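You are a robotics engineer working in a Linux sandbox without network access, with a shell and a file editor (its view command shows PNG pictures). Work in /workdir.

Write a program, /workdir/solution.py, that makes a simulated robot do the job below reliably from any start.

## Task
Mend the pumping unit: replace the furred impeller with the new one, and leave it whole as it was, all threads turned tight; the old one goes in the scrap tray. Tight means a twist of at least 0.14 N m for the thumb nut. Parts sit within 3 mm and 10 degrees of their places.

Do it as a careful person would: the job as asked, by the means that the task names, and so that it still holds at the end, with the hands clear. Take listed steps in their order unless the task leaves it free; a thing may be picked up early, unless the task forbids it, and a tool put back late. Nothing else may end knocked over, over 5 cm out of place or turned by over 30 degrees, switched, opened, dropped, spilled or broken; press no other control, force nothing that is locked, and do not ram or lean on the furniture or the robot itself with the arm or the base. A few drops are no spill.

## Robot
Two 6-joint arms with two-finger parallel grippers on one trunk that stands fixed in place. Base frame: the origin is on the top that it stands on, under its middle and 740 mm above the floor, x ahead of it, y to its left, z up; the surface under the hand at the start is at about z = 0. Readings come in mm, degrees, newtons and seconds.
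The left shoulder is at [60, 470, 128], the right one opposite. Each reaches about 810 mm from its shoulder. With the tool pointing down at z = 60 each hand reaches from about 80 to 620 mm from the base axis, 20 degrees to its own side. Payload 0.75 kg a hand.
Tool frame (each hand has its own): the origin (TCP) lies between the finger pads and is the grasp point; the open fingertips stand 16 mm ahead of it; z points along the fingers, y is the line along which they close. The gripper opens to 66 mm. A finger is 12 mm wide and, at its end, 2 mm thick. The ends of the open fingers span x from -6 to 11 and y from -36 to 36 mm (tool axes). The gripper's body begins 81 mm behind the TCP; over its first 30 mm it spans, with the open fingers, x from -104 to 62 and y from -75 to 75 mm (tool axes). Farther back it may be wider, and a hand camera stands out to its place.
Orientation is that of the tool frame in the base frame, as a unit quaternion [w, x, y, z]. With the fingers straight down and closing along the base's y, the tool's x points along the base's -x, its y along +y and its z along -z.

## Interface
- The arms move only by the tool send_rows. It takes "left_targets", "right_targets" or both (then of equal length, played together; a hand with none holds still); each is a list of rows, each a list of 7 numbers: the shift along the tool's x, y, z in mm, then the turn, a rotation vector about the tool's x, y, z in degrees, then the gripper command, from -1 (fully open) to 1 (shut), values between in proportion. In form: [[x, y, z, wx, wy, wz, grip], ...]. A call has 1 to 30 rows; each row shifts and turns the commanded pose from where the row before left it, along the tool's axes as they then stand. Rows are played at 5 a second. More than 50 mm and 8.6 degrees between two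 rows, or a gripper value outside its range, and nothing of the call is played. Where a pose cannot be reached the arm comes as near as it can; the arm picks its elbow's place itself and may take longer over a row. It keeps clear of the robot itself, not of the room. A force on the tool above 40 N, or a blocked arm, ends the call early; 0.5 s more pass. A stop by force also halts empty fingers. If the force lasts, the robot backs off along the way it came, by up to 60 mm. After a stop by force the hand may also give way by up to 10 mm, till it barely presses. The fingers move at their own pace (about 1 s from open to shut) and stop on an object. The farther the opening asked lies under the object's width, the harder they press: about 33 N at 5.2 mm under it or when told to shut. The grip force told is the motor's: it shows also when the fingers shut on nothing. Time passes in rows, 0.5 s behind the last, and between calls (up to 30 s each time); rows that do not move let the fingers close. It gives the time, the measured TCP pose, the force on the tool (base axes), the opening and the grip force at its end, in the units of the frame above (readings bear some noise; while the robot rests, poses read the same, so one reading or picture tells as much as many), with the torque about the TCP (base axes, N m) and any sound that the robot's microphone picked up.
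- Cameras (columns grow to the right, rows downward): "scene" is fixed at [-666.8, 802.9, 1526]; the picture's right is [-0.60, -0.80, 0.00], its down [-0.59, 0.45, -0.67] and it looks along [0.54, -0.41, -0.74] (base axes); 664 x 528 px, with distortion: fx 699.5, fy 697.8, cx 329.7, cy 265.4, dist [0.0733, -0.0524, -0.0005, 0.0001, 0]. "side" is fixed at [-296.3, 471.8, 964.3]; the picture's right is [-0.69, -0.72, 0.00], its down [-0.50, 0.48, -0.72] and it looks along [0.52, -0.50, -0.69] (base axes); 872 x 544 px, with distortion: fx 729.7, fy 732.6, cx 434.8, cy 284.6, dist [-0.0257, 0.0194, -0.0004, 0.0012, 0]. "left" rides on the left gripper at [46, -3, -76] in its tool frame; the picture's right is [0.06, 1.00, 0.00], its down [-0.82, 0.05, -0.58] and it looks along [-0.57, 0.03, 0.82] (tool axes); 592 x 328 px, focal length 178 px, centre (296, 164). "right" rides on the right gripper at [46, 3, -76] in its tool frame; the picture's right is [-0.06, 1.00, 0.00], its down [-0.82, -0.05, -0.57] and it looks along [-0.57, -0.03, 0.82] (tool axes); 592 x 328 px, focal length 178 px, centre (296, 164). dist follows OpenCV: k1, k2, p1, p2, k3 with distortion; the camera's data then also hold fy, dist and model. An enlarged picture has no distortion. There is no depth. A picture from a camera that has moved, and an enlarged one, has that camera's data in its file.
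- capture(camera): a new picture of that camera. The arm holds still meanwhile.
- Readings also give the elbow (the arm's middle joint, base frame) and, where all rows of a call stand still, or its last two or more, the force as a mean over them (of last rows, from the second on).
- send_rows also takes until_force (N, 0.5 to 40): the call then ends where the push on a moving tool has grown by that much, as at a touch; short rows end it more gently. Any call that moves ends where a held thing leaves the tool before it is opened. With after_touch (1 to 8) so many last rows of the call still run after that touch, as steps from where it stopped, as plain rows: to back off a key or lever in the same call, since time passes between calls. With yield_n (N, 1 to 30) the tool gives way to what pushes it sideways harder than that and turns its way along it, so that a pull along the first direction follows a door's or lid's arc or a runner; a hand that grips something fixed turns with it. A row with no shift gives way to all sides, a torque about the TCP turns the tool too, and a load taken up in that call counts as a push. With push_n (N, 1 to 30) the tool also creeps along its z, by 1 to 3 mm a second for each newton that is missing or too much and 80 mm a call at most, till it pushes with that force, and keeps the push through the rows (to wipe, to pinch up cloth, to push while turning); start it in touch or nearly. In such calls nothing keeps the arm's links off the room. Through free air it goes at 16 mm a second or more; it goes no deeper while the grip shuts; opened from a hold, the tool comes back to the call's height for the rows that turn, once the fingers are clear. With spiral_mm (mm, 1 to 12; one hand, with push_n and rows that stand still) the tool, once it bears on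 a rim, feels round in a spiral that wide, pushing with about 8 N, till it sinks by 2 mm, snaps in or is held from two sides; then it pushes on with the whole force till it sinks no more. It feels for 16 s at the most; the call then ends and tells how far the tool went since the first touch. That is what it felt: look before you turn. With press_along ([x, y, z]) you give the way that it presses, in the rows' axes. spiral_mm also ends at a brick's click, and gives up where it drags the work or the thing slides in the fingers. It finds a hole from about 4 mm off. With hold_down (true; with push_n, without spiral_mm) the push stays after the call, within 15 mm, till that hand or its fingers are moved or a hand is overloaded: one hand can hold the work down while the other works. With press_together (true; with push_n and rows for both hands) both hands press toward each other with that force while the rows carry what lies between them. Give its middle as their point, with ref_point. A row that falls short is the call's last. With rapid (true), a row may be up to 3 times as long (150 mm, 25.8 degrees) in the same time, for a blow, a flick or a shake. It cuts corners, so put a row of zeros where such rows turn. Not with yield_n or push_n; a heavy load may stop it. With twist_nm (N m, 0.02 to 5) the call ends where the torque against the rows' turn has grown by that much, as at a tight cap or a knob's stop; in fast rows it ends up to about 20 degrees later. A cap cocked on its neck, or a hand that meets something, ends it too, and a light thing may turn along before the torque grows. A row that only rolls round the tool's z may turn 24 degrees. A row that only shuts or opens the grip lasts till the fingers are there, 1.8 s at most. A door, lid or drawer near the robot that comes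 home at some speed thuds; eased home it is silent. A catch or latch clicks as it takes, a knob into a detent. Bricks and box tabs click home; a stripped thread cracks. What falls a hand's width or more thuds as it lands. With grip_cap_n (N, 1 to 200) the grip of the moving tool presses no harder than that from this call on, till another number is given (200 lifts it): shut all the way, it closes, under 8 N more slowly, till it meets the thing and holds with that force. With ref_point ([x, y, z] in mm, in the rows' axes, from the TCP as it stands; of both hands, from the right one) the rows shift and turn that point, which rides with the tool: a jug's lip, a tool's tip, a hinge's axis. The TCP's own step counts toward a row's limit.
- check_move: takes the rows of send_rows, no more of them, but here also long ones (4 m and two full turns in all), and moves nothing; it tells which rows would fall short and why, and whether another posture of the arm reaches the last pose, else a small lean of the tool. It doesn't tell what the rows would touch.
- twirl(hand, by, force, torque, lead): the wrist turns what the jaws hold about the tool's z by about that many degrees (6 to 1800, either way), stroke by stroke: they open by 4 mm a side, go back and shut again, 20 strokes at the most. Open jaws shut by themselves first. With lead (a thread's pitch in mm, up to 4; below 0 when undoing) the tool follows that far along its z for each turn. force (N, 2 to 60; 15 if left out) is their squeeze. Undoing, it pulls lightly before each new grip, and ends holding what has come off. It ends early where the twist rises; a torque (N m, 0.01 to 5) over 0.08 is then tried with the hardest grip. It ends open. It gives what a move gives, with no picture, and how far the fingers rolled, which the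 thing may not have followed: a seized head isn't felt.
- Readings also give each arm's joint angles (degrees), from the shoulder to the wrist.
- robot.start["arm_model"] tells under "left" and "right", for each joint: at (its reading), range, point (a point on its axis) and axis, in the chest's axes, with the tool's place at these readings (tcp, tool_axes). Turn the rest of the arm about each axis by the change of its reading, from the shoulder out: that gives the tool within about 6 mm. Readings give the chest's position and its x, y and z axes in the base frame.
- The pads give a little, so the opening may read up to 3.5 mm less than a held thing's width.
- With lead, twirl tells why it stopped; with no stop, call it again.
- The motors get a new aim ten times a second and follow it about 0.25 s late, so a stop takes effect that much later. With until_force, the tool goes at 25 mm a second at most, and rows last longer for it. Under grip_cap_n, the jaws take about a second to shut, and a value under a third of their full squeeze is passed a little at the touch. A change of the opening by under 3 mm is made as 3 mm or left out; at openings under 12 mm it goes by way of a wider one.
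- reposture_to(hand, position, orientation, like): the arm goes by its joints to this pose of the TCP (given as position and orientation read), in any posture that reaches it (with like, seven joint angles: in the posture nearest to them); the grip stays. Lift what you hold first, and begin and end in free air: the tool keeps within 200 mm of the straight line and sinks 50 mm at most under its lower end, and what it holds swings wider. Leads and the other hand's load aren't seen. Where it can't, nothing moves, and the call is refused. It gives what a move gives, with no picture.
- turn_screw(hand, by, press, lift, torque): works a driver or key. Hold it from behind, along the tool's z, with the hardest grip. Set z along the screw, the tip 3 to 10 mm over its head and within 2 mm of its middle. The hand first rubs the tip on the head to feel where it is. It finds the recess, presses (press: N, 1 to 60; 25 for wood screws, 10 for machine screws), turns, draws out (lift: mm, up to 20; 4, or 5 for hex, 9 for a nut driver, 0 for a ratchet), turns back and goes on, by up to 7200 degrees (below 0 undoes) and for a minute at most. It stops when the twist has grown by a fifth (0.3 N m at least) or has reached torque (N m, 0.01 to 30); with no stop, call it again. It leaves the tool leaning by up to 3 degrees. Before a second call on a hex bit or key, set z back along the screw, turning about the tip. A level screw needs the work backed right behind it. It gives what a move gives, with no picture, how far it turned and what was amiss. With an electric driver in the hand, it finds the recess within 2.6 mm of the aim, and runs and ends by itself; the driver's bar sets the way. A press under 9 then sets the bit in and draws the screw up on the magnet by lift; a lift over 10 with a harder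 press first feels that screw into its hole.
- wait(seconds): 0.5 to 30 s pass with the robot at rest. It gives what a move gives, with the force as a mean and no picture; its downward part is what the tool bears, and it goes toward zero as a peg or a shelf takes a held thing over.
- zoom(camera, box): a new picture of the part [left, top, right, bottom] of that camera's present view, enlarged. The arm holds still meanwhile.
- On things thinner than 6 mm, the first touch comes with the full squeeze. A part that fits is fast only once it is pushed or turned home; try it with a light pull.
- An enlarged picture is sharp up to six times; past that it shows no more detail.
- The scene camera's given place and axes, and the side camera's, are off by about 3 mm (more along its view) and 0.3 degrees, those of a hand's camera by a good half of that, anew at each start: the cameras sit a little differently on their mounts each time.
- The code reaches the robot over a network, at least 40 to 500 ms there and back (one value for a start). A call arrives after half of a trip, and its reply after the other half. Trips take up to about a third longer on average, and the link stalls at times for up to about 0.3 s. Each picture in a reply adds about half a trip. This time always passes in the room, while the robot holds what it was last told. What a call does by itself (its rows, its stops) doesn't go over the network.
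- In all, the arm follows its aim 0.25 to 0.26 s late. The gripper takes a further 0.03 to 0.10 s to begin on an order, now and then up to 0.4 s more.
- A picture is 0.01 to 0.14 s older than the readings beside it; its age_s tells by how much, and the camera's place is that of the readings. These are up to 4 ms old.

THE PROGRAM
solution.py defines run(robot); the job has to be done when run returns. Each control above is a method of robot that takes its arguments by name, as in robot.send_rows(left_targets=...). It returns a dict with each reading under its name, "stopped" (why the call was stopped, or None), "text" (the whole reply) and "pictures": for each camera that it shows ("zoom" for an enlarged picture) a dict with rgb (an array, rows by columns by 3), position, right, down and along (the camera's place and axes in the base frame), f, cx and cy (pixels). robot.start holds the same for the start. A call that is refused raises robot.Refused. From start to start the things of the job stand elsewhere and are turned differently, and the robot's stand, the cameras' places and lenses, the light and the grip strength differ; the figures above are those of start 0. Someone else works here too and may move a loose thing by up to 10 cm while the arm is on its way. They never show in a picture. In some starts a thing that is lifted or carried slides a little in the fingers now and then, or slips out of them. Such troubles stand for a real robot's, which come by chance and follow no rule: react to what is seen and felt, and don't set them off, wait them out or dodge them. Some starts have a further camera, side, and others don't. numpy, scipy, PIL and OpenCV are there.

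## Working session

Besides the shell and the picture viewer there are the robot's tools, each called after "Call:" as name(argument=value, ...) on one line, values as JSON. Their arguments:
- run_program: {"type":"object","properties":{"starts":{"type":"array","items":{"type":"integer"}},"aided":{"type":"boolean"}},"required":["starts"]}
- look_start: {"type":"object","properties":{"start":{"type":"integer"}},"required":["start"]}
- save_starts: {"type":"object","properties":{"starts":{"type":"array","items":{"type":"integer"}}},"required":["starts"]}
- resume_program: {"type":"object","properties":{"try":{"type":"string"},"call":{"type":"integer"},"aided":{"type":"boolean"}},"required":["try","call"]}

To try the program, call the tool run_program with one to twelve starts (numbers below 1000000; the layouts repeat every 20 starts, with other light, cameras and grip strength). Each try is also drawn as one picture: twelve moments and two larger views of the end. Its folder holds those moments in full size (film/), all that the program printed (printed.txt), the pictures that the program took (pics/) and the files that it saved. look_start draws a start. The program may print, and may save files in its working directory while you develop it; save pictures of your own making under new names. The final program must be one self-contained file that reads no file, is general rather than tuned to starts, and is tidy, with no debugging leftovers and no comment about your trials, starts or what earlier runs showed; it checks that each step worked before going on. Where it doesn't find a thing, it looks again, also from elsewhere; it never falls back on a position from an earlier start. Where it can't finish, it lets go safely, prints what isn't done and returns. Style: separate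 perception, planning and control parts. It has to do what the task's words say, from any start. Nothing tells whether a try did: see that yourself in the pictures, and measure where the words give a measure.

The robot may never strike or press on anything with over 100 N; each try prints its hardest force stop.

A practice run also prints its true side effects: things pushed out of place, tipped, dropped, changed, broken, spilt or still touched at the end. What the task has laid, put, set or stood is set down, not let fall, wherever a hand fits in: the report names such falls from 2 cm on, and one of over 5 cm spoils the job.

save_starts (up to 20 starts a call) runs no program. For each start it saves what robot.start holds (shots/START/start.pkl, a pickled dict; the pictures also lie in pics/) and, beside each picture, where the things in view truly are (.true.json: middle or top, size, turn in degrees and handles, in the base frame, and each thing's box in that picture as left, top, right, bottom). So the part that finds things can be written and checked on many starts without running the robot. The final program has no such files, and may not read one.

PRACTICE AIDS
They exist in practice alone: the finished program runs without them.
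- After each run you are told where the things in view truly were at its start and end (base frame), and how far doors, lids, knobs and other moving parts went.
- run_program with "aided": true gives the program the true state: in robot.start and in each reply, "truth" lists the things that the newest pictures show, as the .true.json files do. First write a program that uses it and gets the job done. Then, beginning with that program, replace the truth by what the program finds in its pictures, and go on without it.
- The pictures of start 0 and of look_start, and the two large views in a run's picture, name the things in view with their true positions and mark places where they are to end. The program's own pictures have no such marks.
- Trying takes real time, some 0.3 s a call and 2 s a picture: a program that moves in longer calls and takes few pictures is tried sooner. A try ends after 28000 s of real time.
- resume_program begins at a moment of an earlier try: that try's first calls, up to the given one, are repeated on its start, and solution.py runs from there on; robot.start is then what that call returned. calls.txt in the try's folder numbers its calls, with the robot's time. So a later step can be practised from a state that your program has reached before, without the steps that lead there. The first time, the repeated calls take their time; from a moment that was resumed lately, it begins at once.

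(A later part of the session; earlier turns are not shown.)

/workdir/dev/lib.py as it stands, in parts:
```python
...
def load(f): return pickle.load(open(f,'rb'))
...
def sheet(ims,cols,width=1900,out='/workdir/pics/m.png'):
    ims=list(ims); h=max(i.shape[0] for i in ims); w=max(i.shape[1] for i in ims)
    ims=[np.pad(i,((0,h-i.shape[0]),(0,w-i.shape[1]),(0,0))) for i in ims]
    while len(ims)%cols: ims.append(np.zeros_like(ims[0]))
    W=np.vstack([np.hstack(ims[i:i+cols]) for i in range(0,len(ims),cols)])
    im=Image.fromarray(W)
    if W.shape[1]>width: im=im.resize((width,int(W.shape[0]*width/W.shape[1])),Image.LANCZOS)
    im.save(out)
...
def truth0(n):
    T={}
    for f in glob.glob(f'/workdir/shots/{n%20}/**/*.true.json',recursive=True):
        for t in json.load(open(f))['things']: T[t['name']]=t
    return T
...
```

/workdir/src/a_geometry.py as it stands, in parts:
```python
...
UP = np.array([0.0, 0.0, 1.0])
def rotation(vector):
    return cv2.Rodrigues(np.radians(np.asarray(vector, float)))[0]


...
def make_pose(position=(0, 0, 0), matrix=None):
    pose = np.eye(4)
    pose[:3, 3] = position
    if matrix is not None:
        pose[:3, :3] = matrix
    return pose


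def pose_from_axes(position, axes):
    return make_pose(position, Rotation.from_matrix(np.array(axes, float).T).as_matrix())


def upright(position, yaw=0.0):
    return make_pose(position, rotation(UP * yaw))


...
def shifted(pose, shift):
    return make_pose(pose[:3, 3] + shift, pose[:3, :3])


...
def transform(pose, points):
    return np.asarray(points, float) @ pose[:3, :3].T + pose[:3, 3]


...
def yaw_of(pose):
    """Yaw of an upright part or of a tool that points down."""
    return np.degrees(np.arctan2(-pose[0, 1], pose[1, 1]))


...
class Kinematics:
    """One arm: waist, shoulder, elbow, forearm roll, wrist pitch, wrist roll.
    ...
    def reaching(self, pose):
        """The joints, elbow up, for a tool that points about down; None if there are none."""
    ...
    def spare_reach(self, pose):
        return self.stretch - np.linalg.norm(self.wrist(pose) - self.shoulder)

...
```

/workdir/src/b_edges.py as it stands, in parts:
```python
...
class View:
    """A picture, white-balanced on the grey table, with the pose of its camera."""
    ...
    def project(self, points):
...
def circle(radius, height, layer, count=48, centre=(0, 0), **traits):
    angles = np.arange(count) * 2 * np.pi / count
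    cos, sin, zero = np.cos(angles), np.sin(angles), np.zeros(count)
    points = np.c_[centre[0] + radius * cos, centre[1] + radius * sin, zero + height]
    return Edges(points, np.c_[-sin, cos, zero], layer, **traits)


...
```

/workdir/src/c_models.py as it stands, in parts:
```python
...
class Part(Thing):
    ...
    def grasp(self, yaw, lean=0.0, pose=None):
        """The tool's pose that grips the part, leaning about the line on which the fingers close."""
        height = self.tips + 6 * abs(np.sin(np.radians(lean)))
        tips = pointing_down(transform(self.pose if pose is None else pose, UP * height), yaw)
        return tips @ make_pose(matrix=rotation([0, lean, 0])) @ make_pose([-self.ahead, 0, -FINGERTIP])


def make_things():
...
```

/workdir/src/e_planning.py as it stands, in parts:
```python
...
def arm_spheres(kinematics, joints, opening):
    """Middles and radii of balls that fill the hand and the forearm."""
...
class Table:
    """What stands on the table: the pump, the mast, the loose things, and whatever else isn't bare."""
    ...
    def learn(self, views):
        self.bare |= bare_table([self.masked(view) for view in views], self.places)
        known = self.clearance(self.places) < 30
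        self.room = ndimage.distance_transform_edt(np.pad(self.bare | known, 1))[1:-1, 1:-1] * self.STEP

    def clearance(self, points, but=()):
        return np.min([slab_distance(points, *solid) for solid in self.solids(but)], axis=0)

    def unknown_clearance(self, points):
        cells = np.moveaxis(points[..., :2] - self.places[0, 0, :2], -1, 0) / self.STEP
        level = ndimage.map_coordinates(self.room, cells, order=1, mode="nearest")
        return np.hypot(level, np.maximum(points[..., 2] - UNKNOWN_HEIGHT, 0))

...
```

```bash
cd /workdir; dev/L 035_start13 130 260 | grep -v "\* pump top\|look_for\|find " | head -90; python3 - <<'E'
import sys; sys.path.insert(0,'dev')
from lib import *
for k,t in truth0(13).items(): print(k,{a:b for a,b in t.items() if a not in('name','box')})
E
```

```text
 130 263.7 roll r -320.12 at <247.1 -46.4 184.1 y-135.1 t0.6> F[ 0.9 2.7 -0.2] tw -0.03 o 20.2 q6 -160 False
 130 263.7 regrip_nut 165.13 160.00
 133 270.6 roll r 319.79 at <246.9 -46.0 184.6 y-94.6 t0.9> F[ 1.2 2.2 -1.1] tw -0.03 o 34.0 q6 160 False
 133 270.6 grip right thumb nut <247.0 -46.3 183.1 y-94.6 t0.0> 200
 134 272.2 settle r err [ 0.2 0.4 1.3 0.8 -0.4 -0.3] at <247.2 -45.9 184.4 y-94.9 t0.9> F[2.9 6. 2.8] tw 0.01 o 34.0 q6 160 
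 136 274.9 shut r 200 at <246.6 -45.7 184.1 y-94.9 t0.9> F[2.9 7.9 5.2] tw -0.05 o 20.3 q6 160 
 137 278.9 roll r -320.09 at <247.2 -46.2 184.5 y-135.1 t1.0> F[ 0.8 2. -0.6] tw -0.06 o 20.2 q6 -160 False
 137 278.9 regrip_nut 165.84 160.00
 140 285.7 roll r 319.59 at <247.0 -46.7 184.8 y-94.8 t0.9> F[-1.5 -3.7 -2.9] tw 0.01 o 34.0 q6 160 False
 140 285.7 grip right thumb nut <247.0 -46.3 183.8 y-94.8 t0.0> 200
 142 288.6 shut r 200 at <246.5 -46.3 184.9 y-94.9 t0.9> F[0.1 2.1 0.6] tw 0.01 o 20.5 q6 160 
 143 292.7 roll r -320.03 at <247.3 -46.4 185.3 y-135.4 t1.1> F[1.7 4.2 0.5] tw -0.04 o 20.2 q6 -160 False
 143 292.7 regrip_nut 166.55 160.00
 146 299.5 roll r 319.60 at <247.6 -45.3 185.1 y-94.9 t1.4> F[1.8 5.1 1. ] tw 0.03 o 34.0 q6 160 False
 146 299.5 grip right thumb nut <247.0 -46.3 184.6 y-94.9 t0.0> 200
 148 302.1 shut r 200 at <246.7 -45.4 185.0 y-95.2 t1.3> F[3.1 7.5 1.1] tw -0.05 o 20.3 q6 160 
 149 306.2 roll r -320.38 at <247.8 -45.8 186.0 y-135.2 t1.4> F[ 0.2 1.6 -4.5] tw -0.07 o 20.2 q6 -160 False
 150 308.4 move r err [ 0. 0. -4.9 -0.4 0.1 -0.1] at <247.8 -45.8 186.1 y-135.3 t1.0> F[ -5.1 -9.7 -19.5] tw -0.01 o 20.2 q6 -160 
 150 308.4 regrip_nut 167.26 160.00
 153 315.3 roll r 319.58 at <248.1 -45.8 188.2 y-95.1 t1.2> F[-0.9 -1.3 -0.9] tw 0.01 o 34.0 q6 160 False
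 153 315.3 grip right thumb nut <247.0 -46.3 185.3 y-95.1 t0.0> 200
 154 317.0 settle r err [ 0.1 -0.4 0. 0.7 -0.3 0. ] at <247.1 -46.7 185.3 y-95.1 t0.8> F[4.3 7.8 4.1] tw 0.02 o 34.0 q6 160 
 156 319.6 shut r 200 at <246.5 -46.9 185.3 y-95.1 t0.7> F[1.1 1.6 0.1] tw 0.02 o 20.5 q6 160 
 157 323.6 roll r -320.18 at <246.6 -46.7 185.7 y-135.7 t0.8> F[4.9 9.8 7. ] tw -0.05 o 20.5 q6 -159 False
 158 325.9 move r err [-0.3 -0.3 0.7 -0.2 0.1 0.1] at <246.3 -47.0 191.4 y-135.6 t0.6> F[-3.4 -6.2 -6. ] tw 0.01 o 20.5 q6 -159 
 159 328.6 move r err [ 0.2 -0.2 -0. -0. 0. 0. ] at <246.5 -47.2 199.4 y-135.5 t0.6> F[-3. -6.2 -6. ] tw 0.02 o 20.5 q6 -159 
 160 330.6 move r err [-0.5 -0.8 2.2 -0.1 0.1 -0.1] at <245.8 -47.8 209.3 y-135.6 t0.5> F[-4.6 -9.8 -6.2] tw 0.02 o 20.5 q6 -159 
 160 330.6 park right .
 160 330.6 set_down right <285.0 -340.0 0.0 y120.0 t0.0>
 161 332.9 move r err [-0.1 0. 0.8 0.4 -0.2 -0.2] at <245.8 -47.8 233.8 y-135.9 t0.9> F[ -5.8 -12.4 -7.3] tw 0.01 o 20.5 q6 -159 
 163 341.2 move r err [-1.3 -1.2 0.7 0.9 0.2 -0.2] at <284.3 -341.0 233.7 y24.4 t1.1> F[7.4 4.3 3.5] tw -0.00 o 20.2 q6 3 
 164 344.1 move r err [-0.4 -2.2 1.1 -0.1 0.1 -0.1] at <285.2 -342.0 54.1 y24.5 t0.8> F[ 1.7 -0.1 4. ] tw -0.01 o 20.2 q6 3 
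 165 344.1 * measure_held thumb nut <284.6 -342.2 36.1 y119.9 t0.1> -> <286.9 -341.5 35.9 y119.9 t0.3> 0.94/65 TRUE [288.0, -345.0] z36.0 y163.0 t1
 166 347.2 move r err [ 0.2 0.3 -1.3 -0.1 0.2 0.3] at <283.5 -340.2 21.9 y24.9 t0.7> F[2. 0.1 4.2] tw 0.08 o 20.2 q6 3 
 167 349.4 move r err [ 0.6 0.7 0.6 -0.1 -0.2 -0.6] at <283.9 -339.8 17.8 y24.0 t0.2> F[ 1.3 1.1 10.6] tw 0.00 o 20.2 q6 5 
 170 354.9 move r err [ 0. 0.1 -0.2 -0.1 -0.2 -0.5] at <283.9 -339.3 50.8 y23.2 t0.4> F[-0.3 -0.7 -6.8] tw -0.00 o 34.0 q6 6 
 170 354.9 scrap
 170 354.9 take_off furred impeller
 170 354.9 hover right furred impeller <248.2 -43.6 172.0 y65.3 t0.0>
 172 358.5 move r err [-1. -1. 0.5 -0. 0.2 0.3] at <282.9 -340.0 231.5 y23.6 t0.2> F[-0.2 0.4 -5.5] tw 0.01 o 30.1 q6 5 
 173 362.0 move r err [ 0.5 -0.4 1.5 0. -0.7 0. ] at <248.7 -44.0 232.5 y65.4 t0.7> F[ -5.9 -12.2 -6.8] tw -0.04 o 30.1 q6 -0 
 174 364.1 move r err [ 0.3 1.3 2. -0.3 -0.3 0.2] at <248.5 -42.3 203.0 y65.5 t0.4> F[5.2 9.9 4.8] tw 0.00 o 30.1 q6 -0 
 174 364.1 inspect furred impeller
 176 364.1 * measure_on_pump furred impeller <247.0 -46.3 142.0 y0.3 t0.0> -> <246.8 -46.5 143.6 y0.8 t0.4> 0.80/143 TRUE [250.0, -50.0] z142.0 y-90.0
 176 364.1 hover right furred impeller <249.1 -44.2 172.0 y45.8 t0.0>
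 177 367.5 move r err [-1.8 0.9 -3.2 0.1 0.2 0.2] at <247.3 -43.2 197.8 y46.0 t0.3> F[ 6.3 13.8 4. ] tw 0.02 o 30.1 q6 19 
 177 367.5 grip right furred impeller <249.1 -44.2 172.0 y45.8 t0.0>
 178 369.9 move r err [-1. -0.6 2.1 -0.1 0.1 -0.4] at <248.1 -44.7 176.1 y45.4 t0.2> F[4. 8.7 3.8] tw 0.05 o 30.1 q6 20 
 181 374.8 settle r err [-0.1 -0.2 0.4 0.2 0. -0.5] at <249.0 -44.3 172.4 y45.3 t0.2> F[2.8 6.3 2.5] tw -0.05 o 30.1 q6 20 
 183 377.5 shut r 200 at <249.0 -44.3 172.0 y45.3 t0.3> F[3.8 9. 6.8] tw -0.01 o 16.9 q6 20 
 184 380.2 move r err [-0.1 0.2 -6.6 -0.5 0.3 -0. ] at <248.9 -44.1 173.3 y45.3 t0.3> F[ -6. -10.2 -21. ] tw 0.03 o 16.9 q6 20 
 197 404.0 strain r err [ 1.1 -1.2 27.8 3.5 -1.8 -0.2] at <250.1 -45.5 214.8 y45.2 t4.3> F[-0.8 -1.6 -6.2] tw -0.07 o 16.9 q6 20 True
 198 406.0 move r err [-0.4 -0.6 0.6 0.5 -0. 0.1] at <248.6 -44.9 215.5 y45.4 t0.8> F[ -5.5 -12.1 -6.1] tw -0.04 o 16.9 q6 19 
 199 408.2 move r err [ 0.4 1.2 1.3 -0.1 -0. -0.1] at <249.0 -43.8 246.2 y45.3 t0.7> F[ -5.7 -12.3 -7.1] tw 0.00 o 16.9 q6 20 
 200 411.6 move r err [-1.6 -3.3 2.7 1.4 -0.6 -0.1] at <144.4 -290.7 307.7 y62.7 t1.5> F[1.9 6. 5.3] tw -0.06 o 16.9 q6 -0 
 201 411.6 fixed_views
 204 415.2 move r err [ 0.5 -1.3 0.8 0. -0.1 -0.2] at <137.6 -284.4 305.8 y65.4 t0.1> F[-1.8 -5. -7.5] tw 0.02 o 16.9 q6 -0 
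 206 418.8 move r err [-0.3 -0.1 -0.3 -0.5 -0.1 -0.1] at <128.9 -59.2 304.7 y79.5 t0.5> F[ -1.9 -12. -9.2] tw -0.06 o 16.9 q6 -0 
 208 422.3 move r err [-1.9 0.7 -0.6 1. -0.1 0.6] at <118.4 -275.8 304.4 y71.4 t1.0> F[1.3 6.2 5. ] tw 0.01 o 16.9 q6 -0 
 210 422.3 * measure_on_table scrap tray <187.0 -265.0 0.0 y59.5 t0.0> -> <161.3 -255.9 0.6 y59.6 t0.0> 1.00/63 TRUE [164.0, -258.0] z0.0 y-121.0 t0
 210 422.3 set_down right <161.3 -255.9 4.0 y15.0 t0.0>
 211 425.7 move r err [ 0.4 -3.7 0.7 0. 0.3 -0.1] at <163.2 -257.2 245.7 y59.4 t0.4> F[-0. 0.8 4.3] tw -0.01 o 16.9 q6 3 
 212 428.4 move r err [ 0.4 1. 0.6 -0.1 0.2 -0.2] at <163.1 -252.5 69.6 y59.3 t0.2> F[1.1 0.7 4.1] tw -0.00 o 16.9 q6 3 
 213 428.4 * measure_held furred impeller <161.5 -254.9 39.6 y14.8 t0.2> -> <161.7 -255.2 40.5 y14.5 t0.7> 0.94/112 TRUE [164.0, -258.0] z39.0 y-76.0 
 214 431.6 move r err [-0.5 0.4 -0.1 0.4 -0.1 -0.1] at <162.1 -253.1 38.0 y59.7 t1.3> F[0.2 1.2 4.7] tw 0.01 o 16.9 q6 2 
 215 433.9 move r err [-0.3 -0.6 2.2 -0.2 0. -0.2] at <162.3 -254.2 34.3 y59.6 t0.7> F[-3.2 -2.6 19.1] tw 0.04 o 16.9 q6 3 
 218 439.3 move r err [ 0.3 -0.3 -1.6 -0.5 -0. -0.2] at <162.5 -254.5 61.9 y59.5 t0.1> F[ 0.2 -0.3 -6.8] tw -0.04 o 29.9 q6 3 
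 219 442.0 move r err [-0.9 1.1 -0.7 0.1 -0.1 -0.2] at <161.7 -253.4 230.3 y59.3 t0.2> F[ 0.8 0. -5.8] tw 0.01 o 29.9 q6 4 
 220 444.2 move r err [-0.4 -1.3 1.9 0.4 -0.2 -0. ] at <160.8 -257.2 306.9 y62.9 t0.4> F[-2.7 -5.5 -7. ] tw 0.00 o 29.9 q6 -0 
 222 444.2 * measure_on_table scrap tray <153.0 -248.0 0.0 y59.6 t0.0> -> <161.7 -256.3 -0.1 y59.5 t0.5> 1.00/108 TRUE [164.0, -258.0] z0.0 y-121.0 t0
 224 444.2 * measure_on_table furred impeller <162.5 -260.0 0.0 y14.8 t0.0> -> <161.3 -258.8 5.0 y14.9 t0.1> 0.94/177 TRUE [164.0, -261.0] z4.0 y-76.0
 224 444.2 refit new impeller
 224 444.2 remove new impeller
 224 444.2 fetch new impeller
 225 449.7 move r err [-0.4 0.9 -1.1 -0.2 0.3 0.4] at <341.0 -70.2 303.9 y54.3 t5.5> F[-10. -12.6 -10.6] tw 0.02 o 29.9 q6 -0 
 227 449.7 * measure_on_table new impeller <344.5 -71.5 0.0 y39.8 t0.0> -> <341.2 -71.4 1.0 y39.8 t0.3> 0.90/169 TRUE [345.0, -74.0] z0.0 y129.0 t0
 227 449.7 pick_up_anyhow new impeller .
 227 449.7 pick_up right new impeller .
 227 449.7 hover right new impeller <350.4 -72.3 29.8 y-5.2 t24.0>
 228 455.5 move r err [ 2.5 5.5 9.2 1.6 -1.9 0.1] at <352.9 -66.7 68.1 y-5.1 t22.3> F[0.3 2.3 6.9] tw 0.05 o 29.9 q6 49 
 229 455.5 * measure_part new impeller <341.2 -71.4 0.0 y39.8 t0.0> -> <341.4 -70.9 0.5 y39.8 t0.3> 0.93/78 TRUE [345.0, -74.0] z0.0 y129.0 t0
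 229 455.5 grip right new impeller <350.6 -71.7 30.3 y-5.2 t24.0>
 230 459.1 move r err [ 3.2 3.3 13.2 1.5 -1.4 -0.2] at <353.8 -68.4 45.5 y-5.4 t22.8> F[1.5 2.6 5.8] tw -0.04 o 29.9 q6 48 
 233 464.0 settle r err [ 0.9 0.3 -0.8 1.5 -1.1 -1.5] at <351.4 -71.4 29.5 y-6.7 t23.1> F[7.9 7.9 0.7] tw -0.01 o 29.9 q6 48 
 235 467.0 shut r 200 at <351.3 -71.8 29.5 y-6.9 t23.1> F[2.5 3. 0.1] tw -0.01 o 16.9 q6 48 
 236 469.5 move r err [ 0.4 0. 2.1 0.1 -0.2 -0. ] at <351.7 -71.8 61.6 y-6.9 t23.0> F[-1.5 -1. -5.4] tw 0.02 o 16.9 q6 49 
 236 469.5 park right .
 236 469.5 set_down right <390.0 -115.0 0.0 y15.0 t0.0>
 237 472.4 move r err [ 0.4 -1.7 -2. -0.1 0.1 -0.1] at <352.1 -73.5 243.6 y-6.8 t21.3> F[-10.9 -9.9 -6.1] tw -0.02 o 16.9 q6 60 
 238 475.1 move r err [ 1.7 -0.5 2. 0.4 0. -0.2] at <399.8 -121.4 247.6 y-31.9 t23.3> F[17.4 12.2 7.9] tw -0.02 o 16.9 q6 76 
new impeller {'centre': [345.0, -74.0, 11.0], 'size': [52.0, 52.0, 21.0], 'yaw': 129.0, 'tilt': 0, 'foot_top_z': [0.0, 21.0]}
inlet cover {'centre': [250.0, -50.0, 166.0], 'size': [72.0, 70.0, 24.0], 'yaw': -90.0, 'tilt': 0, 'foot_top_z': [154.0, 178.0]}
strainer {'centre': [250.0, -50.0, 168.0], 'size': [86.0, 86.0, 68.0], 'yaw': -90.0, 'tilt': 0, 'foot_top_z': [134.0, 202.0]}
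scrap {'top': [164.0, -258.0, 4.0], 'size': [114.0, 144.0], 'yaw': -121.0}
scrap tray {'centre': [164.0, -258.0, 13.0], 'size': [120.0, 150.0, 25.0], 'yaw': -121.0, 'tilt': 0, 'foot_top_z': [0.0, 25.0]}
```

```bash
cd /workdir; ls runs/035_start13/film shots/13 shots/13/pics 2>/dev/null | head -50; cat runs/035_start13/printed.txt | head; python3 - <<'E'
import sys; sys.path.insert(0,'dev')
from lib import *
s=load('shots/13/start.pkl')
ims=[cv2.resize(s['pictures'][c]['rgb'],None,fx=1.4,fy=1.4,interpolation=cv2.INTER_CUBIC) for c in s['pictures'] if c in('scene','side')]
d=load('runs/035_start13/rec.pkl')
for n in (226,):
    p=list(d['rec'][n][2]['pictures'].values())[0]; ims.append(cv2.resize(cv2.imdecode(p['rgb'],1),None,fx=1.6,fy=1.6))
sheet(ims,2)
E
```

```text
runs/035_start13/film:
00_0s.png
01_22s.png
02_65s.png
03_97s.png
04_128s.png
05_160s.png
06_225s.png
07_282s.png
08_356s.png
09_436s.png
10_605s.png
11_692s.png

shots/13:
pics
start.pkl

shots/13/pics:
000_left.json
000_left.png
000_left.true.json
000_right.json
000_right.png
000_right.true.json
000_scene.json
000_scene.png
000_scene.true.json
000_side.json
000_side.png
000_side.true.json
Trouble: the fingers missed the new impeller.
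Trouble: the fingers missed the new impeller.
Trouble: the fingers missed the new impeller.
Trouble: the fingers missed the new impeller.
Trouble: the fingers missed the new impeller.
Not done: fit the new impeller; screw the thumb nut tight; put on the inlet cover; put on the strainer.
calls 351 sim 691.7 real 560 cpu 23
```

View /workdir/pics/m.png

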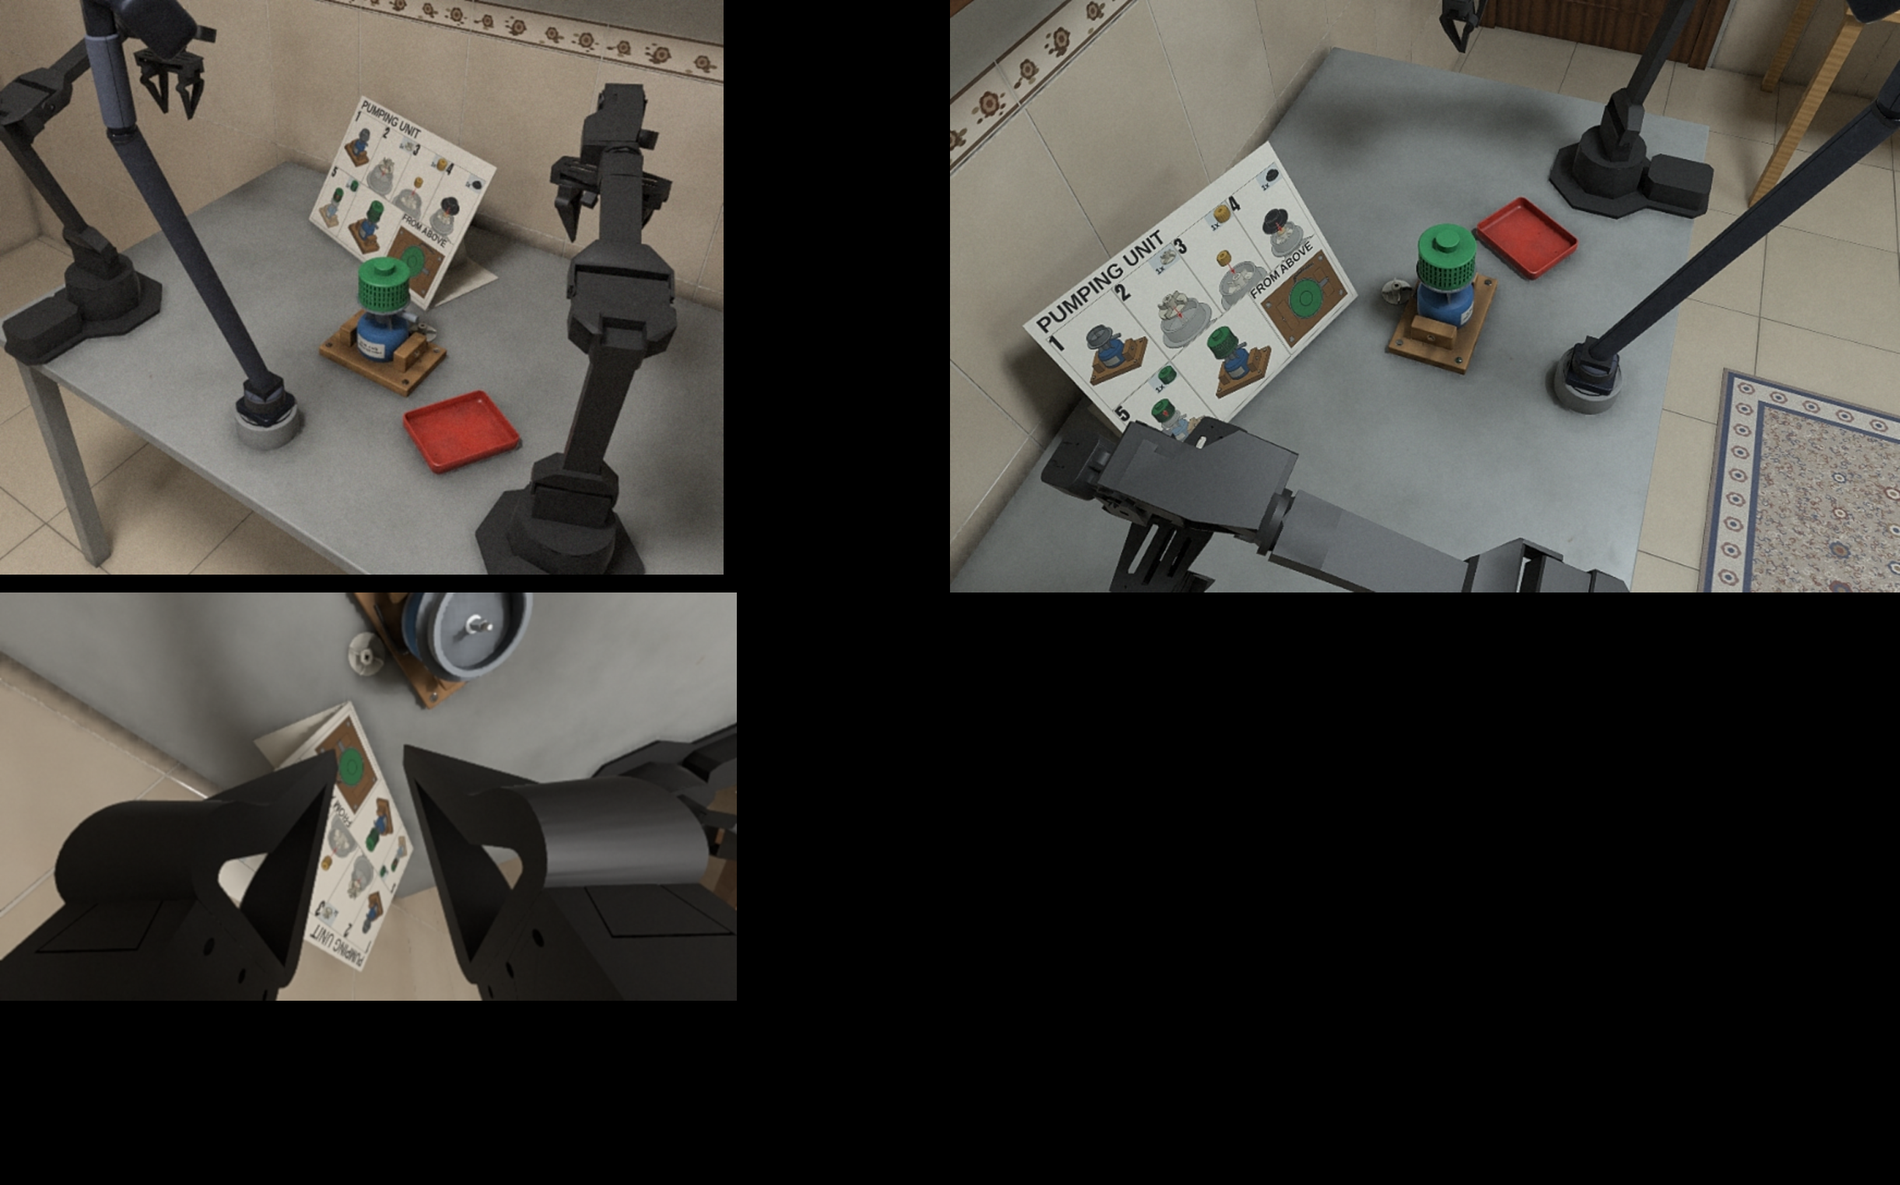

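```bash
cd /workdir; cat > dev/t21.py <<'E'
import sys; sys.path.insert(0,'dev')
from lib import *
d=load('runs/035_start13/rec.pkl'); print({k:v['label'] for k,v in d['snaps'].items()})
s=d['snaps'][sorted(d['snaps'])[-1]]
things=make_things()
s0=d['snaps'][224]
for t in things: t.pose,t.lost=s0['things'][t.name]
T=Table(s['table'][0],things); T.bare=np.unpackbits(s['table'][1])[:T.bare.size].reshape(T.bare.shape).astype(bool); T.learn([])
start=d['rec'][0][2]; chest=pose_from_axes(start["chest position"], start["chest axes"])
new=things[4]
for side in ('right','left'):
  K=Kinematics(start['arm_model'][side],chest); vars(K).update({k:v for k,v in s0['arms'][side]['model'].items()})
  rows=[]
  for yaw in range(0,360,15):
    for lean in (0,8,-8,16,-16,24,-24):
        tool=new.grasp(yaw_of(new.pose)+yaw,lean); j=K.reaching(tool)
        if j is None: continue
        m,r=arm_spheres(K,j,new.gape); room=np.min(T.clearance(m,[new])-r); db=np.min(T.unknown_clearance(m)-r)
        if room>0: rows.append((round(yaw_of(tool)),yaw%90,lean,round(room),round(db),round(j[5]),round(K.spare_reach(shifted(tool,UP*50)))))
  print(side,len(rows)); 
  for r in sorted(rows,key=lambda r:-min(r[3],r[4]))[:12]: print(r)
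im=np.dstack([T.bare*120+(T.room>0)*100]*3).astype(np.uint8)[::-1,::-1]
sheet([cv2.resize(im,None,fx=5,fy=5,interpolation=cv2.INTER_NEAREST)],1)
E
python3 dev/t21.py
```

```text
{62: 'remove strainer', 82: 'remove inlet cover', 103: 'remove thumb nut', 109: 'unscrew', 170: 'scrap', 224: 'remove new impeller', 264: 'remove new impeller', 285: 'remove new impeller', 306: 'remove new impeller', 327: 'remove new impeller'}
right 38
(-20, 30, 24, 17, 29, 58, 69)
(-20, 30, 16, 14, 41, 62, 78)
(-5, 45, 16, 14, 19, 50, 64)
(-35, 15, 16, 12, 34, 75, 93)
(-35, 15, 24, 12, 25, 69, 91)
(-5, 45, 24, 22, 12, 48, 50)
(-50, 0, 16, 8, 35, 88, 109)
(-50, 0, 24, 8, 33, 81, 114)
(40, 0, 16, 10, 7, 12, 39)
(-50, 0, 8, 7, 40, 96, 103)
(40, 0, 8, 6, 16, 13, 65)
(55, 15, 24, 6, 12, -1, 13)
left 3
(55, 15, 24, 7, 12, -105, 10)
(-125, 15, -24, 7, 31, 74, 7)
(55, 15, 16, 3, 22, -111, -2)
```

View /workdir/pics/m.png

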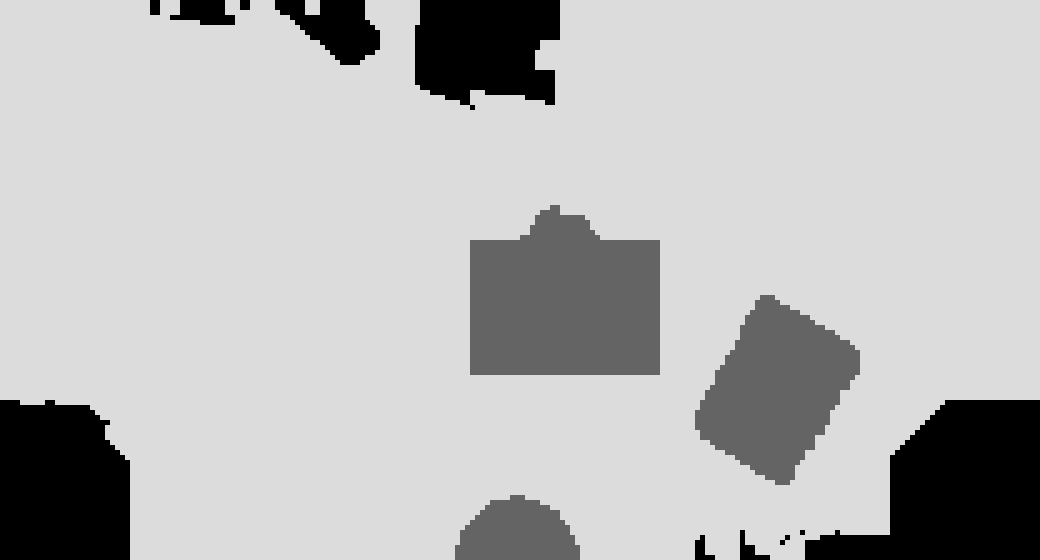

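```bash
cd /workdir; python3 - <<'E'
import sys; sys.path.insert(0,'dev')
from lib import *
import os
print(sorted(os.listdir('shots'),key=int))
for n in range(20):
    T=truth0(n)
    print(n,[ (k,t.get('centre'),t.get('size'),t.get('yaw')) for k,t in T.items() if k not in ('new impeller','inlet cover','strainer','scrap','scrap tray','furred impeller','thumb nut')], T['strainer']['centre'][:2],T['strainer']['yaw'], T.get('new impeller',{}).get('centre'), T['scrap tray']['centre'][:2])
ims=[]
for n in range(20):
    s=load(f'shots/{n}/start.pkl'); ims.append(s['pictures']['scene']['rgb'])
sheet(ims,5,2400)
E
```

```text
['0', '1', '2', '3', '4', '5', '6', '7', '8', '9', '10', '11', '12', '13', '14', '15', '16', '17', '18', '19']
0 [('leaflet', [431.0, 332.0, 133.0], [420.0, 193.0, 265.0], -85.0)] [250.0, 0.0] -90.0 [332.0, -177.0, 11.0] [282.0, -312.0]Traceback (most recent call last):
  File "<stdin>", line 7, in <module>
KeyError: 'scrap tray'
```

View /workdir/pics/m.png

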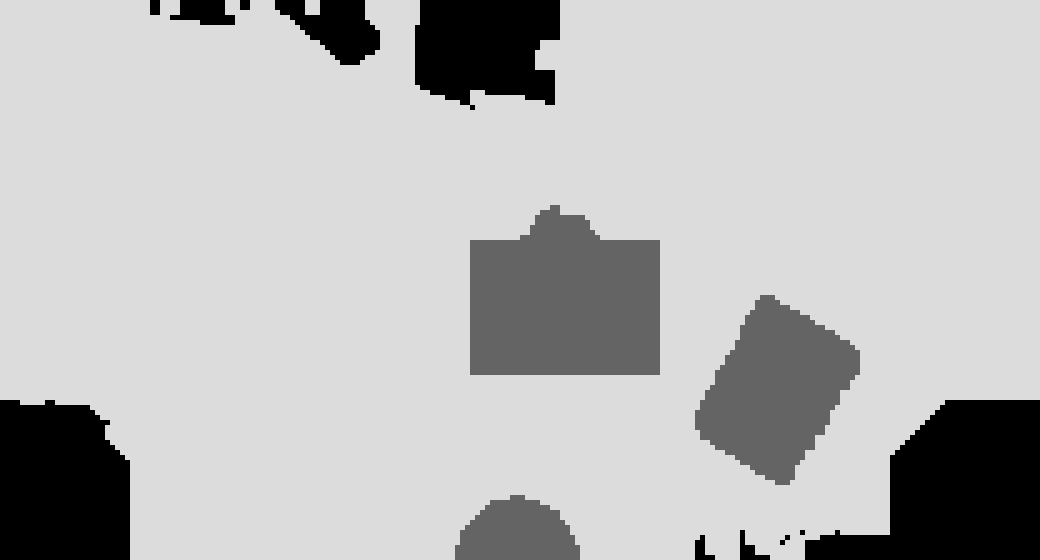

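```bash
cd /workdir; python3 - <<'E'
import sys; sys.path.insert(0,'dev')
from lib import *
for n in range(20):
    T=truth0(n)
    print(n,[ (t.get('centre'),t.get('size'),t.get('yaw')) for k,t in T.items() if k not in ('new impeller','inlet cover','strainer','scrap','scrap tray','furred impeller','thumb nut')], T['strainer']['centre'][:2],T['strainer']['yaw'], T.get('new impeller',{}).get('centre'), T.get('scrap tray',{}).get('centre'))
ims=[]
for n in range(20):
    s=load(f'shots/{n}/start.pkl'); ims.append(s['pictures']['scene']['rgb'])
sheet(ims,5,2400)
E
```

```text
0 [([431.0, 332.0, 133.0], [420.0, 193.0, 265.0], -85.0)] [250.0, 0.0] -90.0 [332.0, -177.0, 11.0] [282.0, -312.0, 13.0]
1 [([495.0, 480.0, 133.0], [420.0, 193.0, 265.0], -75.0)] [250.0, 100.0] -90.0 [271.0, 243.0, 11.0] None
2 [([516.0, 339.0, 133.0], [420.0, 193.0, 265.0], -97.0)] [200.0, 50.0] -90.0 [94.0, -108.0, 11.0] [264.0, -276.0, 13.0]
3 [([446.0, 476.0, 133.0], [420.0, 193.0, 265.0], -101.0)] [200.0, 100.0] -90.0 [136.0, -87.0, 11.0] [318.0, -160.0, 13.0]
4 [([404.0, 398.0, 133.0], [420.0, 193.0, 265.0], -88.0)] [200.0, 100.0] -90.0 [258.0, -75.0, 11.0] [281.0, -236.0, 13.0]
5 [([453.0, 352.0, 133.0], [420.0, 193.0, 265.0], -97.0)] [150.0, 50.0] -90.0 [286.0, 6.0, 11.0] [69.0, -218.0, 13.0]
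6 [] [300.0, 100.0] -90.0 [183.0, 89.0, 11.0] [313.0, -129.0, 13.0]
7 [([487.0, 462.0, 133.0], [420.0, 193.0, 265.0], -84.0)] [300.0, 50.0] -90.0 [155.0, 48.0, 11.0] [375.0, -221.0, 13.0]
8 [([416.0, 348.0, 133.0], [420.0, 193.0, 265.0], -82.0)] [200.0, 0.0] -90.0 [118.0, -172.0, 11.0] [233.0, -327.0, 13.0]
9 [([489.0, 454.0, 133.0], [420.0, 193.0, 265.0], -95.0)] [300.0, 100.0] -90.0 [187.0, -16.0, 11.0] [322.0, -190.0, 13.0]
10 [([524.0, 327.0, 133.0], [420.0, 193.0, 265.0], -99.0)] [200.0, 100.0] -90.0 [283.0, -71.0, 11.0] [99.0, -193.0, 13.0]
11 [([461.0, 378.0, 133.0], [420.0, 193.0, 265.0], -90.0)] [200.0, 100.0] -90.0 [153.0, -71.0, 11.0] [205.0, -198.0, 13.0]
12 [([424.0, 301.0, 133.0], [420.0, 193.0, 265.0], -89.0)] [150.0, 0.0] -90.0 [140.0, -221.0, 11.0] [289.0, -251.0, 13.0]
13 [] [250.0, -50.0] -90.0 [345.0, -74.0, 11.0] [164.0, -258.0, 13.0]
14 [] [250.0, 0.0] -90.0 [81.0, -151.0, 11.0] [328.0, -334.0, 13.0]
15 [([506.0, 315.0, 133.0], [420.0, 193.0, 265.0], -81.0)] [300.0, 100.0] -90.0 [143.0, -32.0, 11.0] [225.0, -186.0, 13.0]
16 [([456.0, 231.0, 133.0], [420.0, 193.0, 265.0], -101.0)] [150.0, 50.0] -90.0 [216.0, -93.0, 11.0] [79.0, -266.0, 13.0]
17 [([493.0, 420.0, 133.0], [420.0, 193.0, 265.0], -105.0)] [300.0, 50.0] -90.0 [236.0, -114.0, 11.0] [392.0, -151.0, 13.0]
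18 [([439.0, 155.0, 133.0], [420.0, 193.0, 265.0], -89.0)] [250.0, 0.0] -90.0 [212.0, -176.0, 11.0] [304.0, -290.0, 13.0]
19 [] [200.0, 100.0] -90.0 [267.0, -39.0, 11.0] [301.0, -166.0, 13.0]
```

View /workdir/pics/m.png

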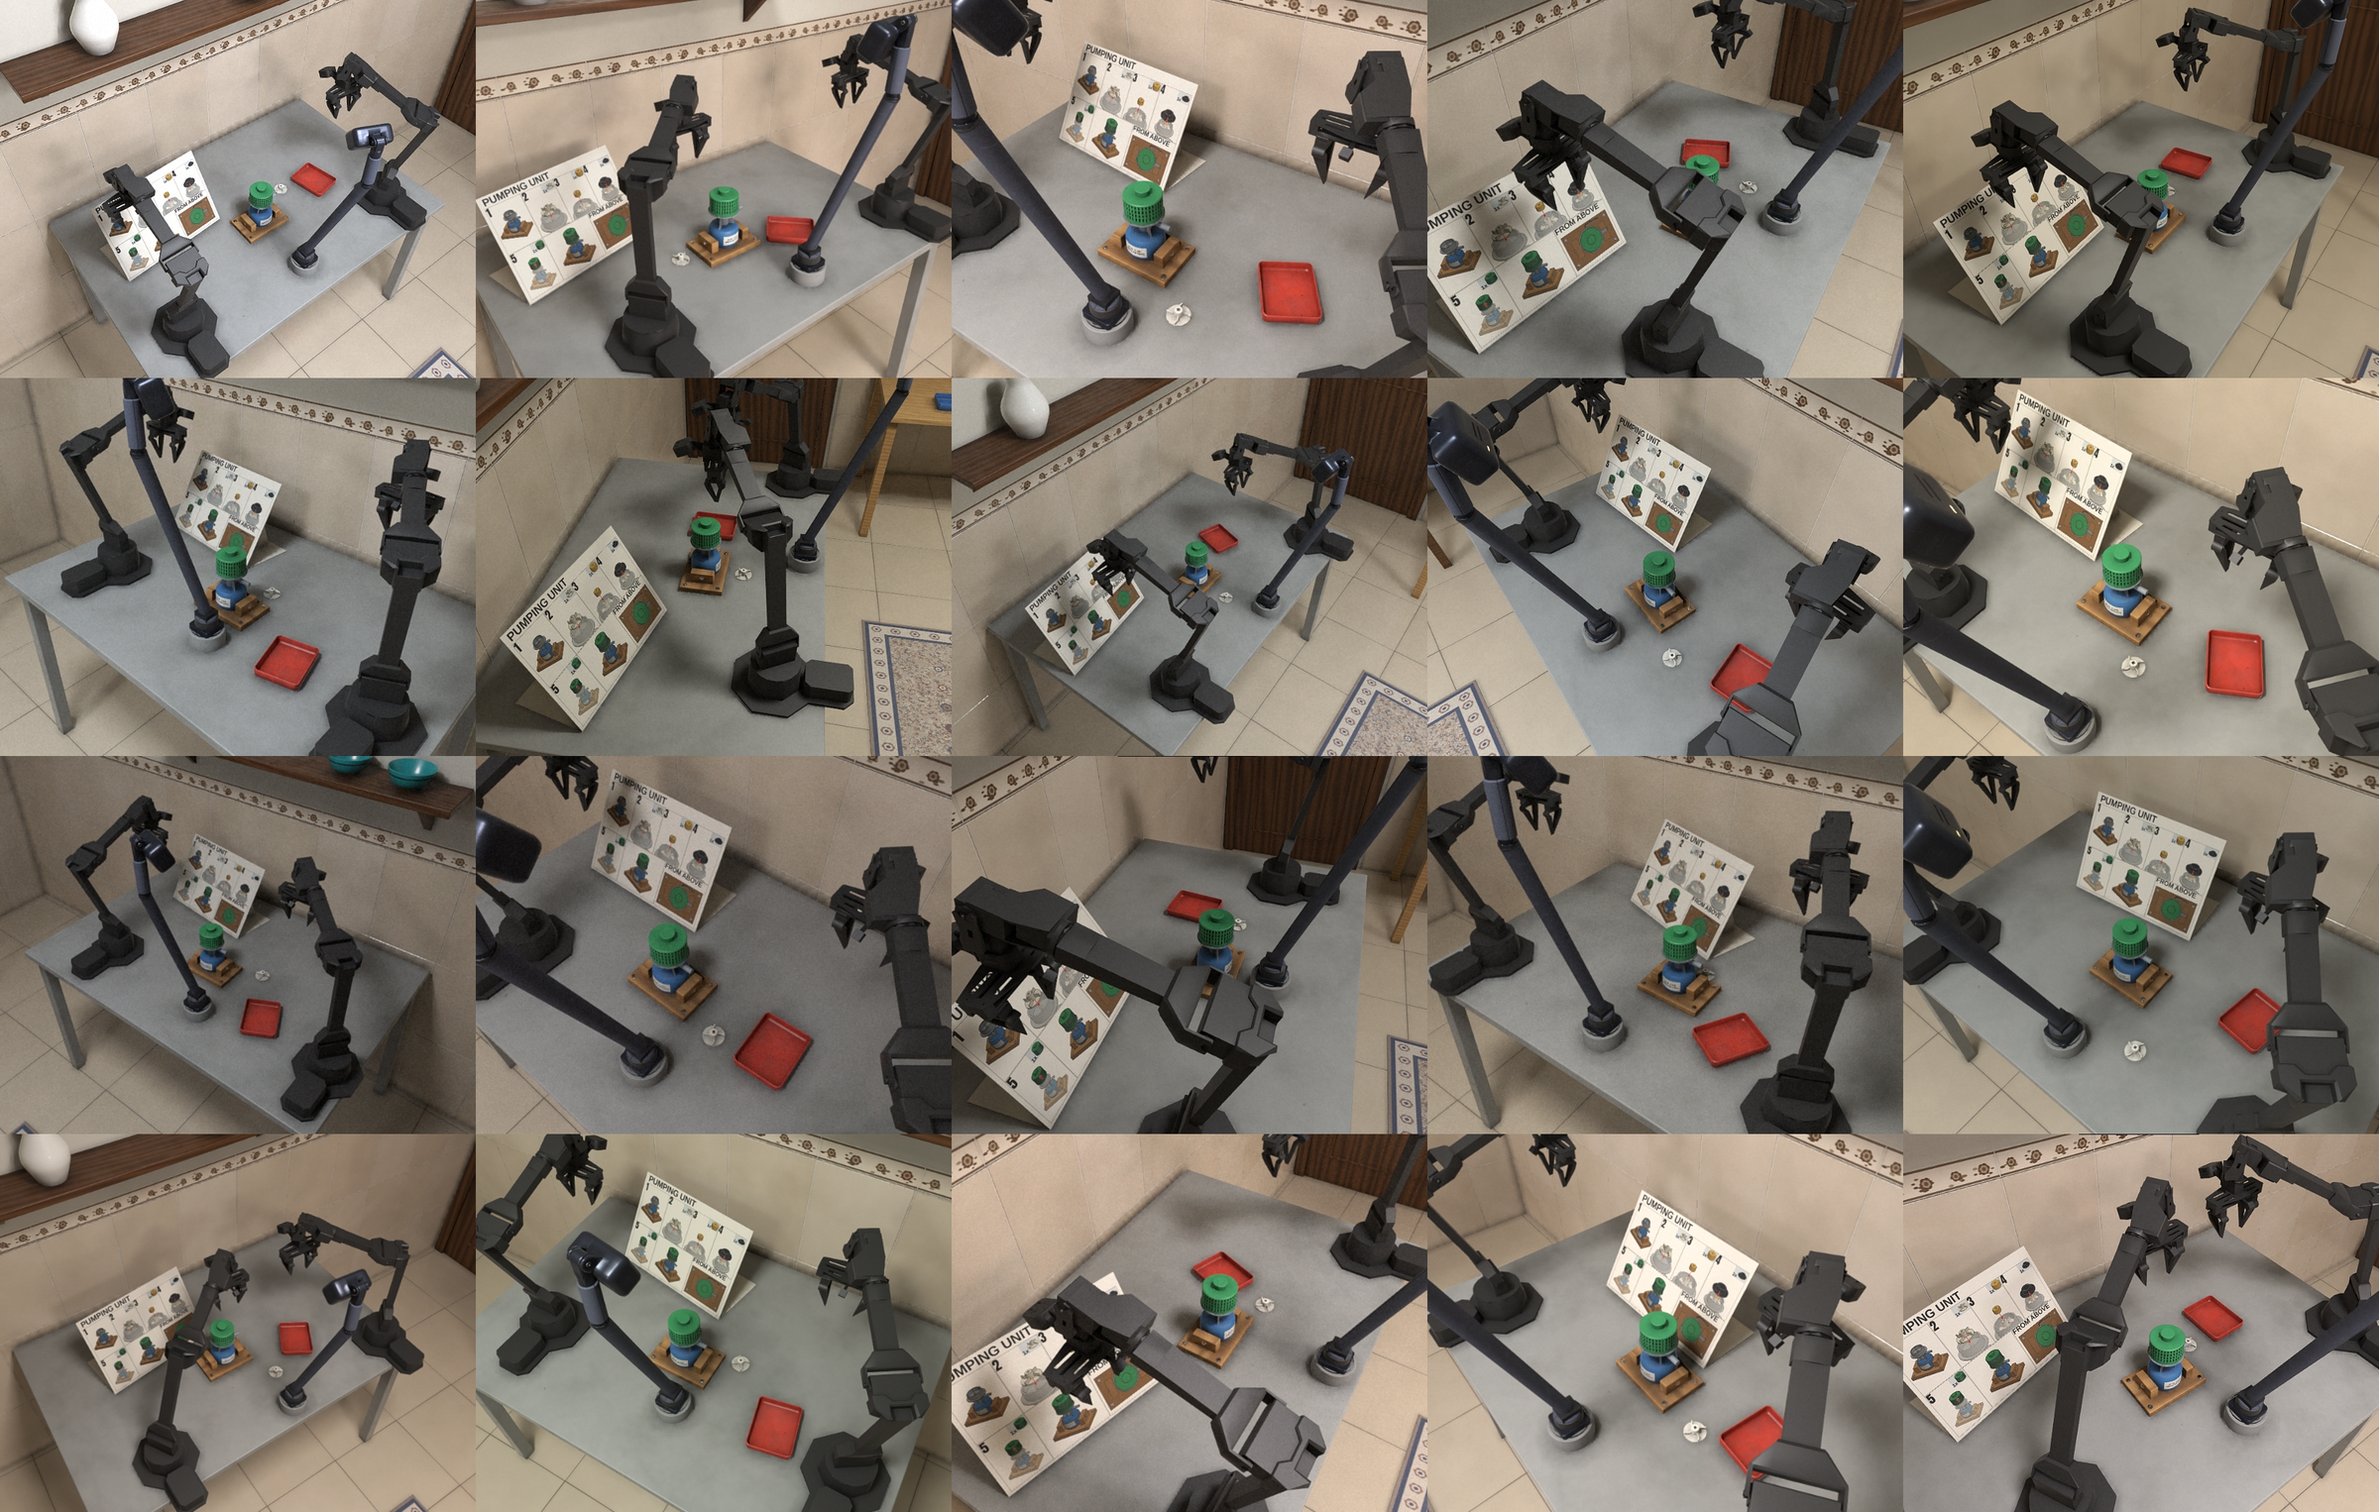

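```bash
cd /workdir; cat > dev/t22.py <<'E'
import sys; sys.path.insert(0,'dev')
from lib import *
ims=[]
for n,c in ((2,'scene'),(9,'scene'),(16,'scene'),(18,'scene'),(8,'scene'),(11,'scene')):
    s=load(f'shots/{n}/start.pkl'); t=truth0(n)['leaflet']; v=View(s['pictures'][c])
    P=upright([*t['centre'][:2],132.5],t['yaw'])@make_pose(matrix=rotation([np.degrees(np.arctan2(265,193)),0,0]))
    ppm=1.4; gx=np.arange(-240,240,1/ppm); gy=np.arange(190,-190,-1/ppm)
    G=np.stack([*np.meshgrid(gx,gy),np.zeros((len(gy),len(gx)))],-1)
    im=cv2.remap(v.raw,v.project(transform(P,G)).astype(np.float32),None,cv2.INTER_CUBIC)
    for x in range(-200,201,50):
        for y in range(-150,151,50): cv2.circle(im,(int((x+240)*ppm),int((190-y)*ppm)),2,(255,0,255),-1)
    ims.append(im)
sheet(ims,3,2100)
E
python3 dev/t22.py
```

```text
(no output)
```

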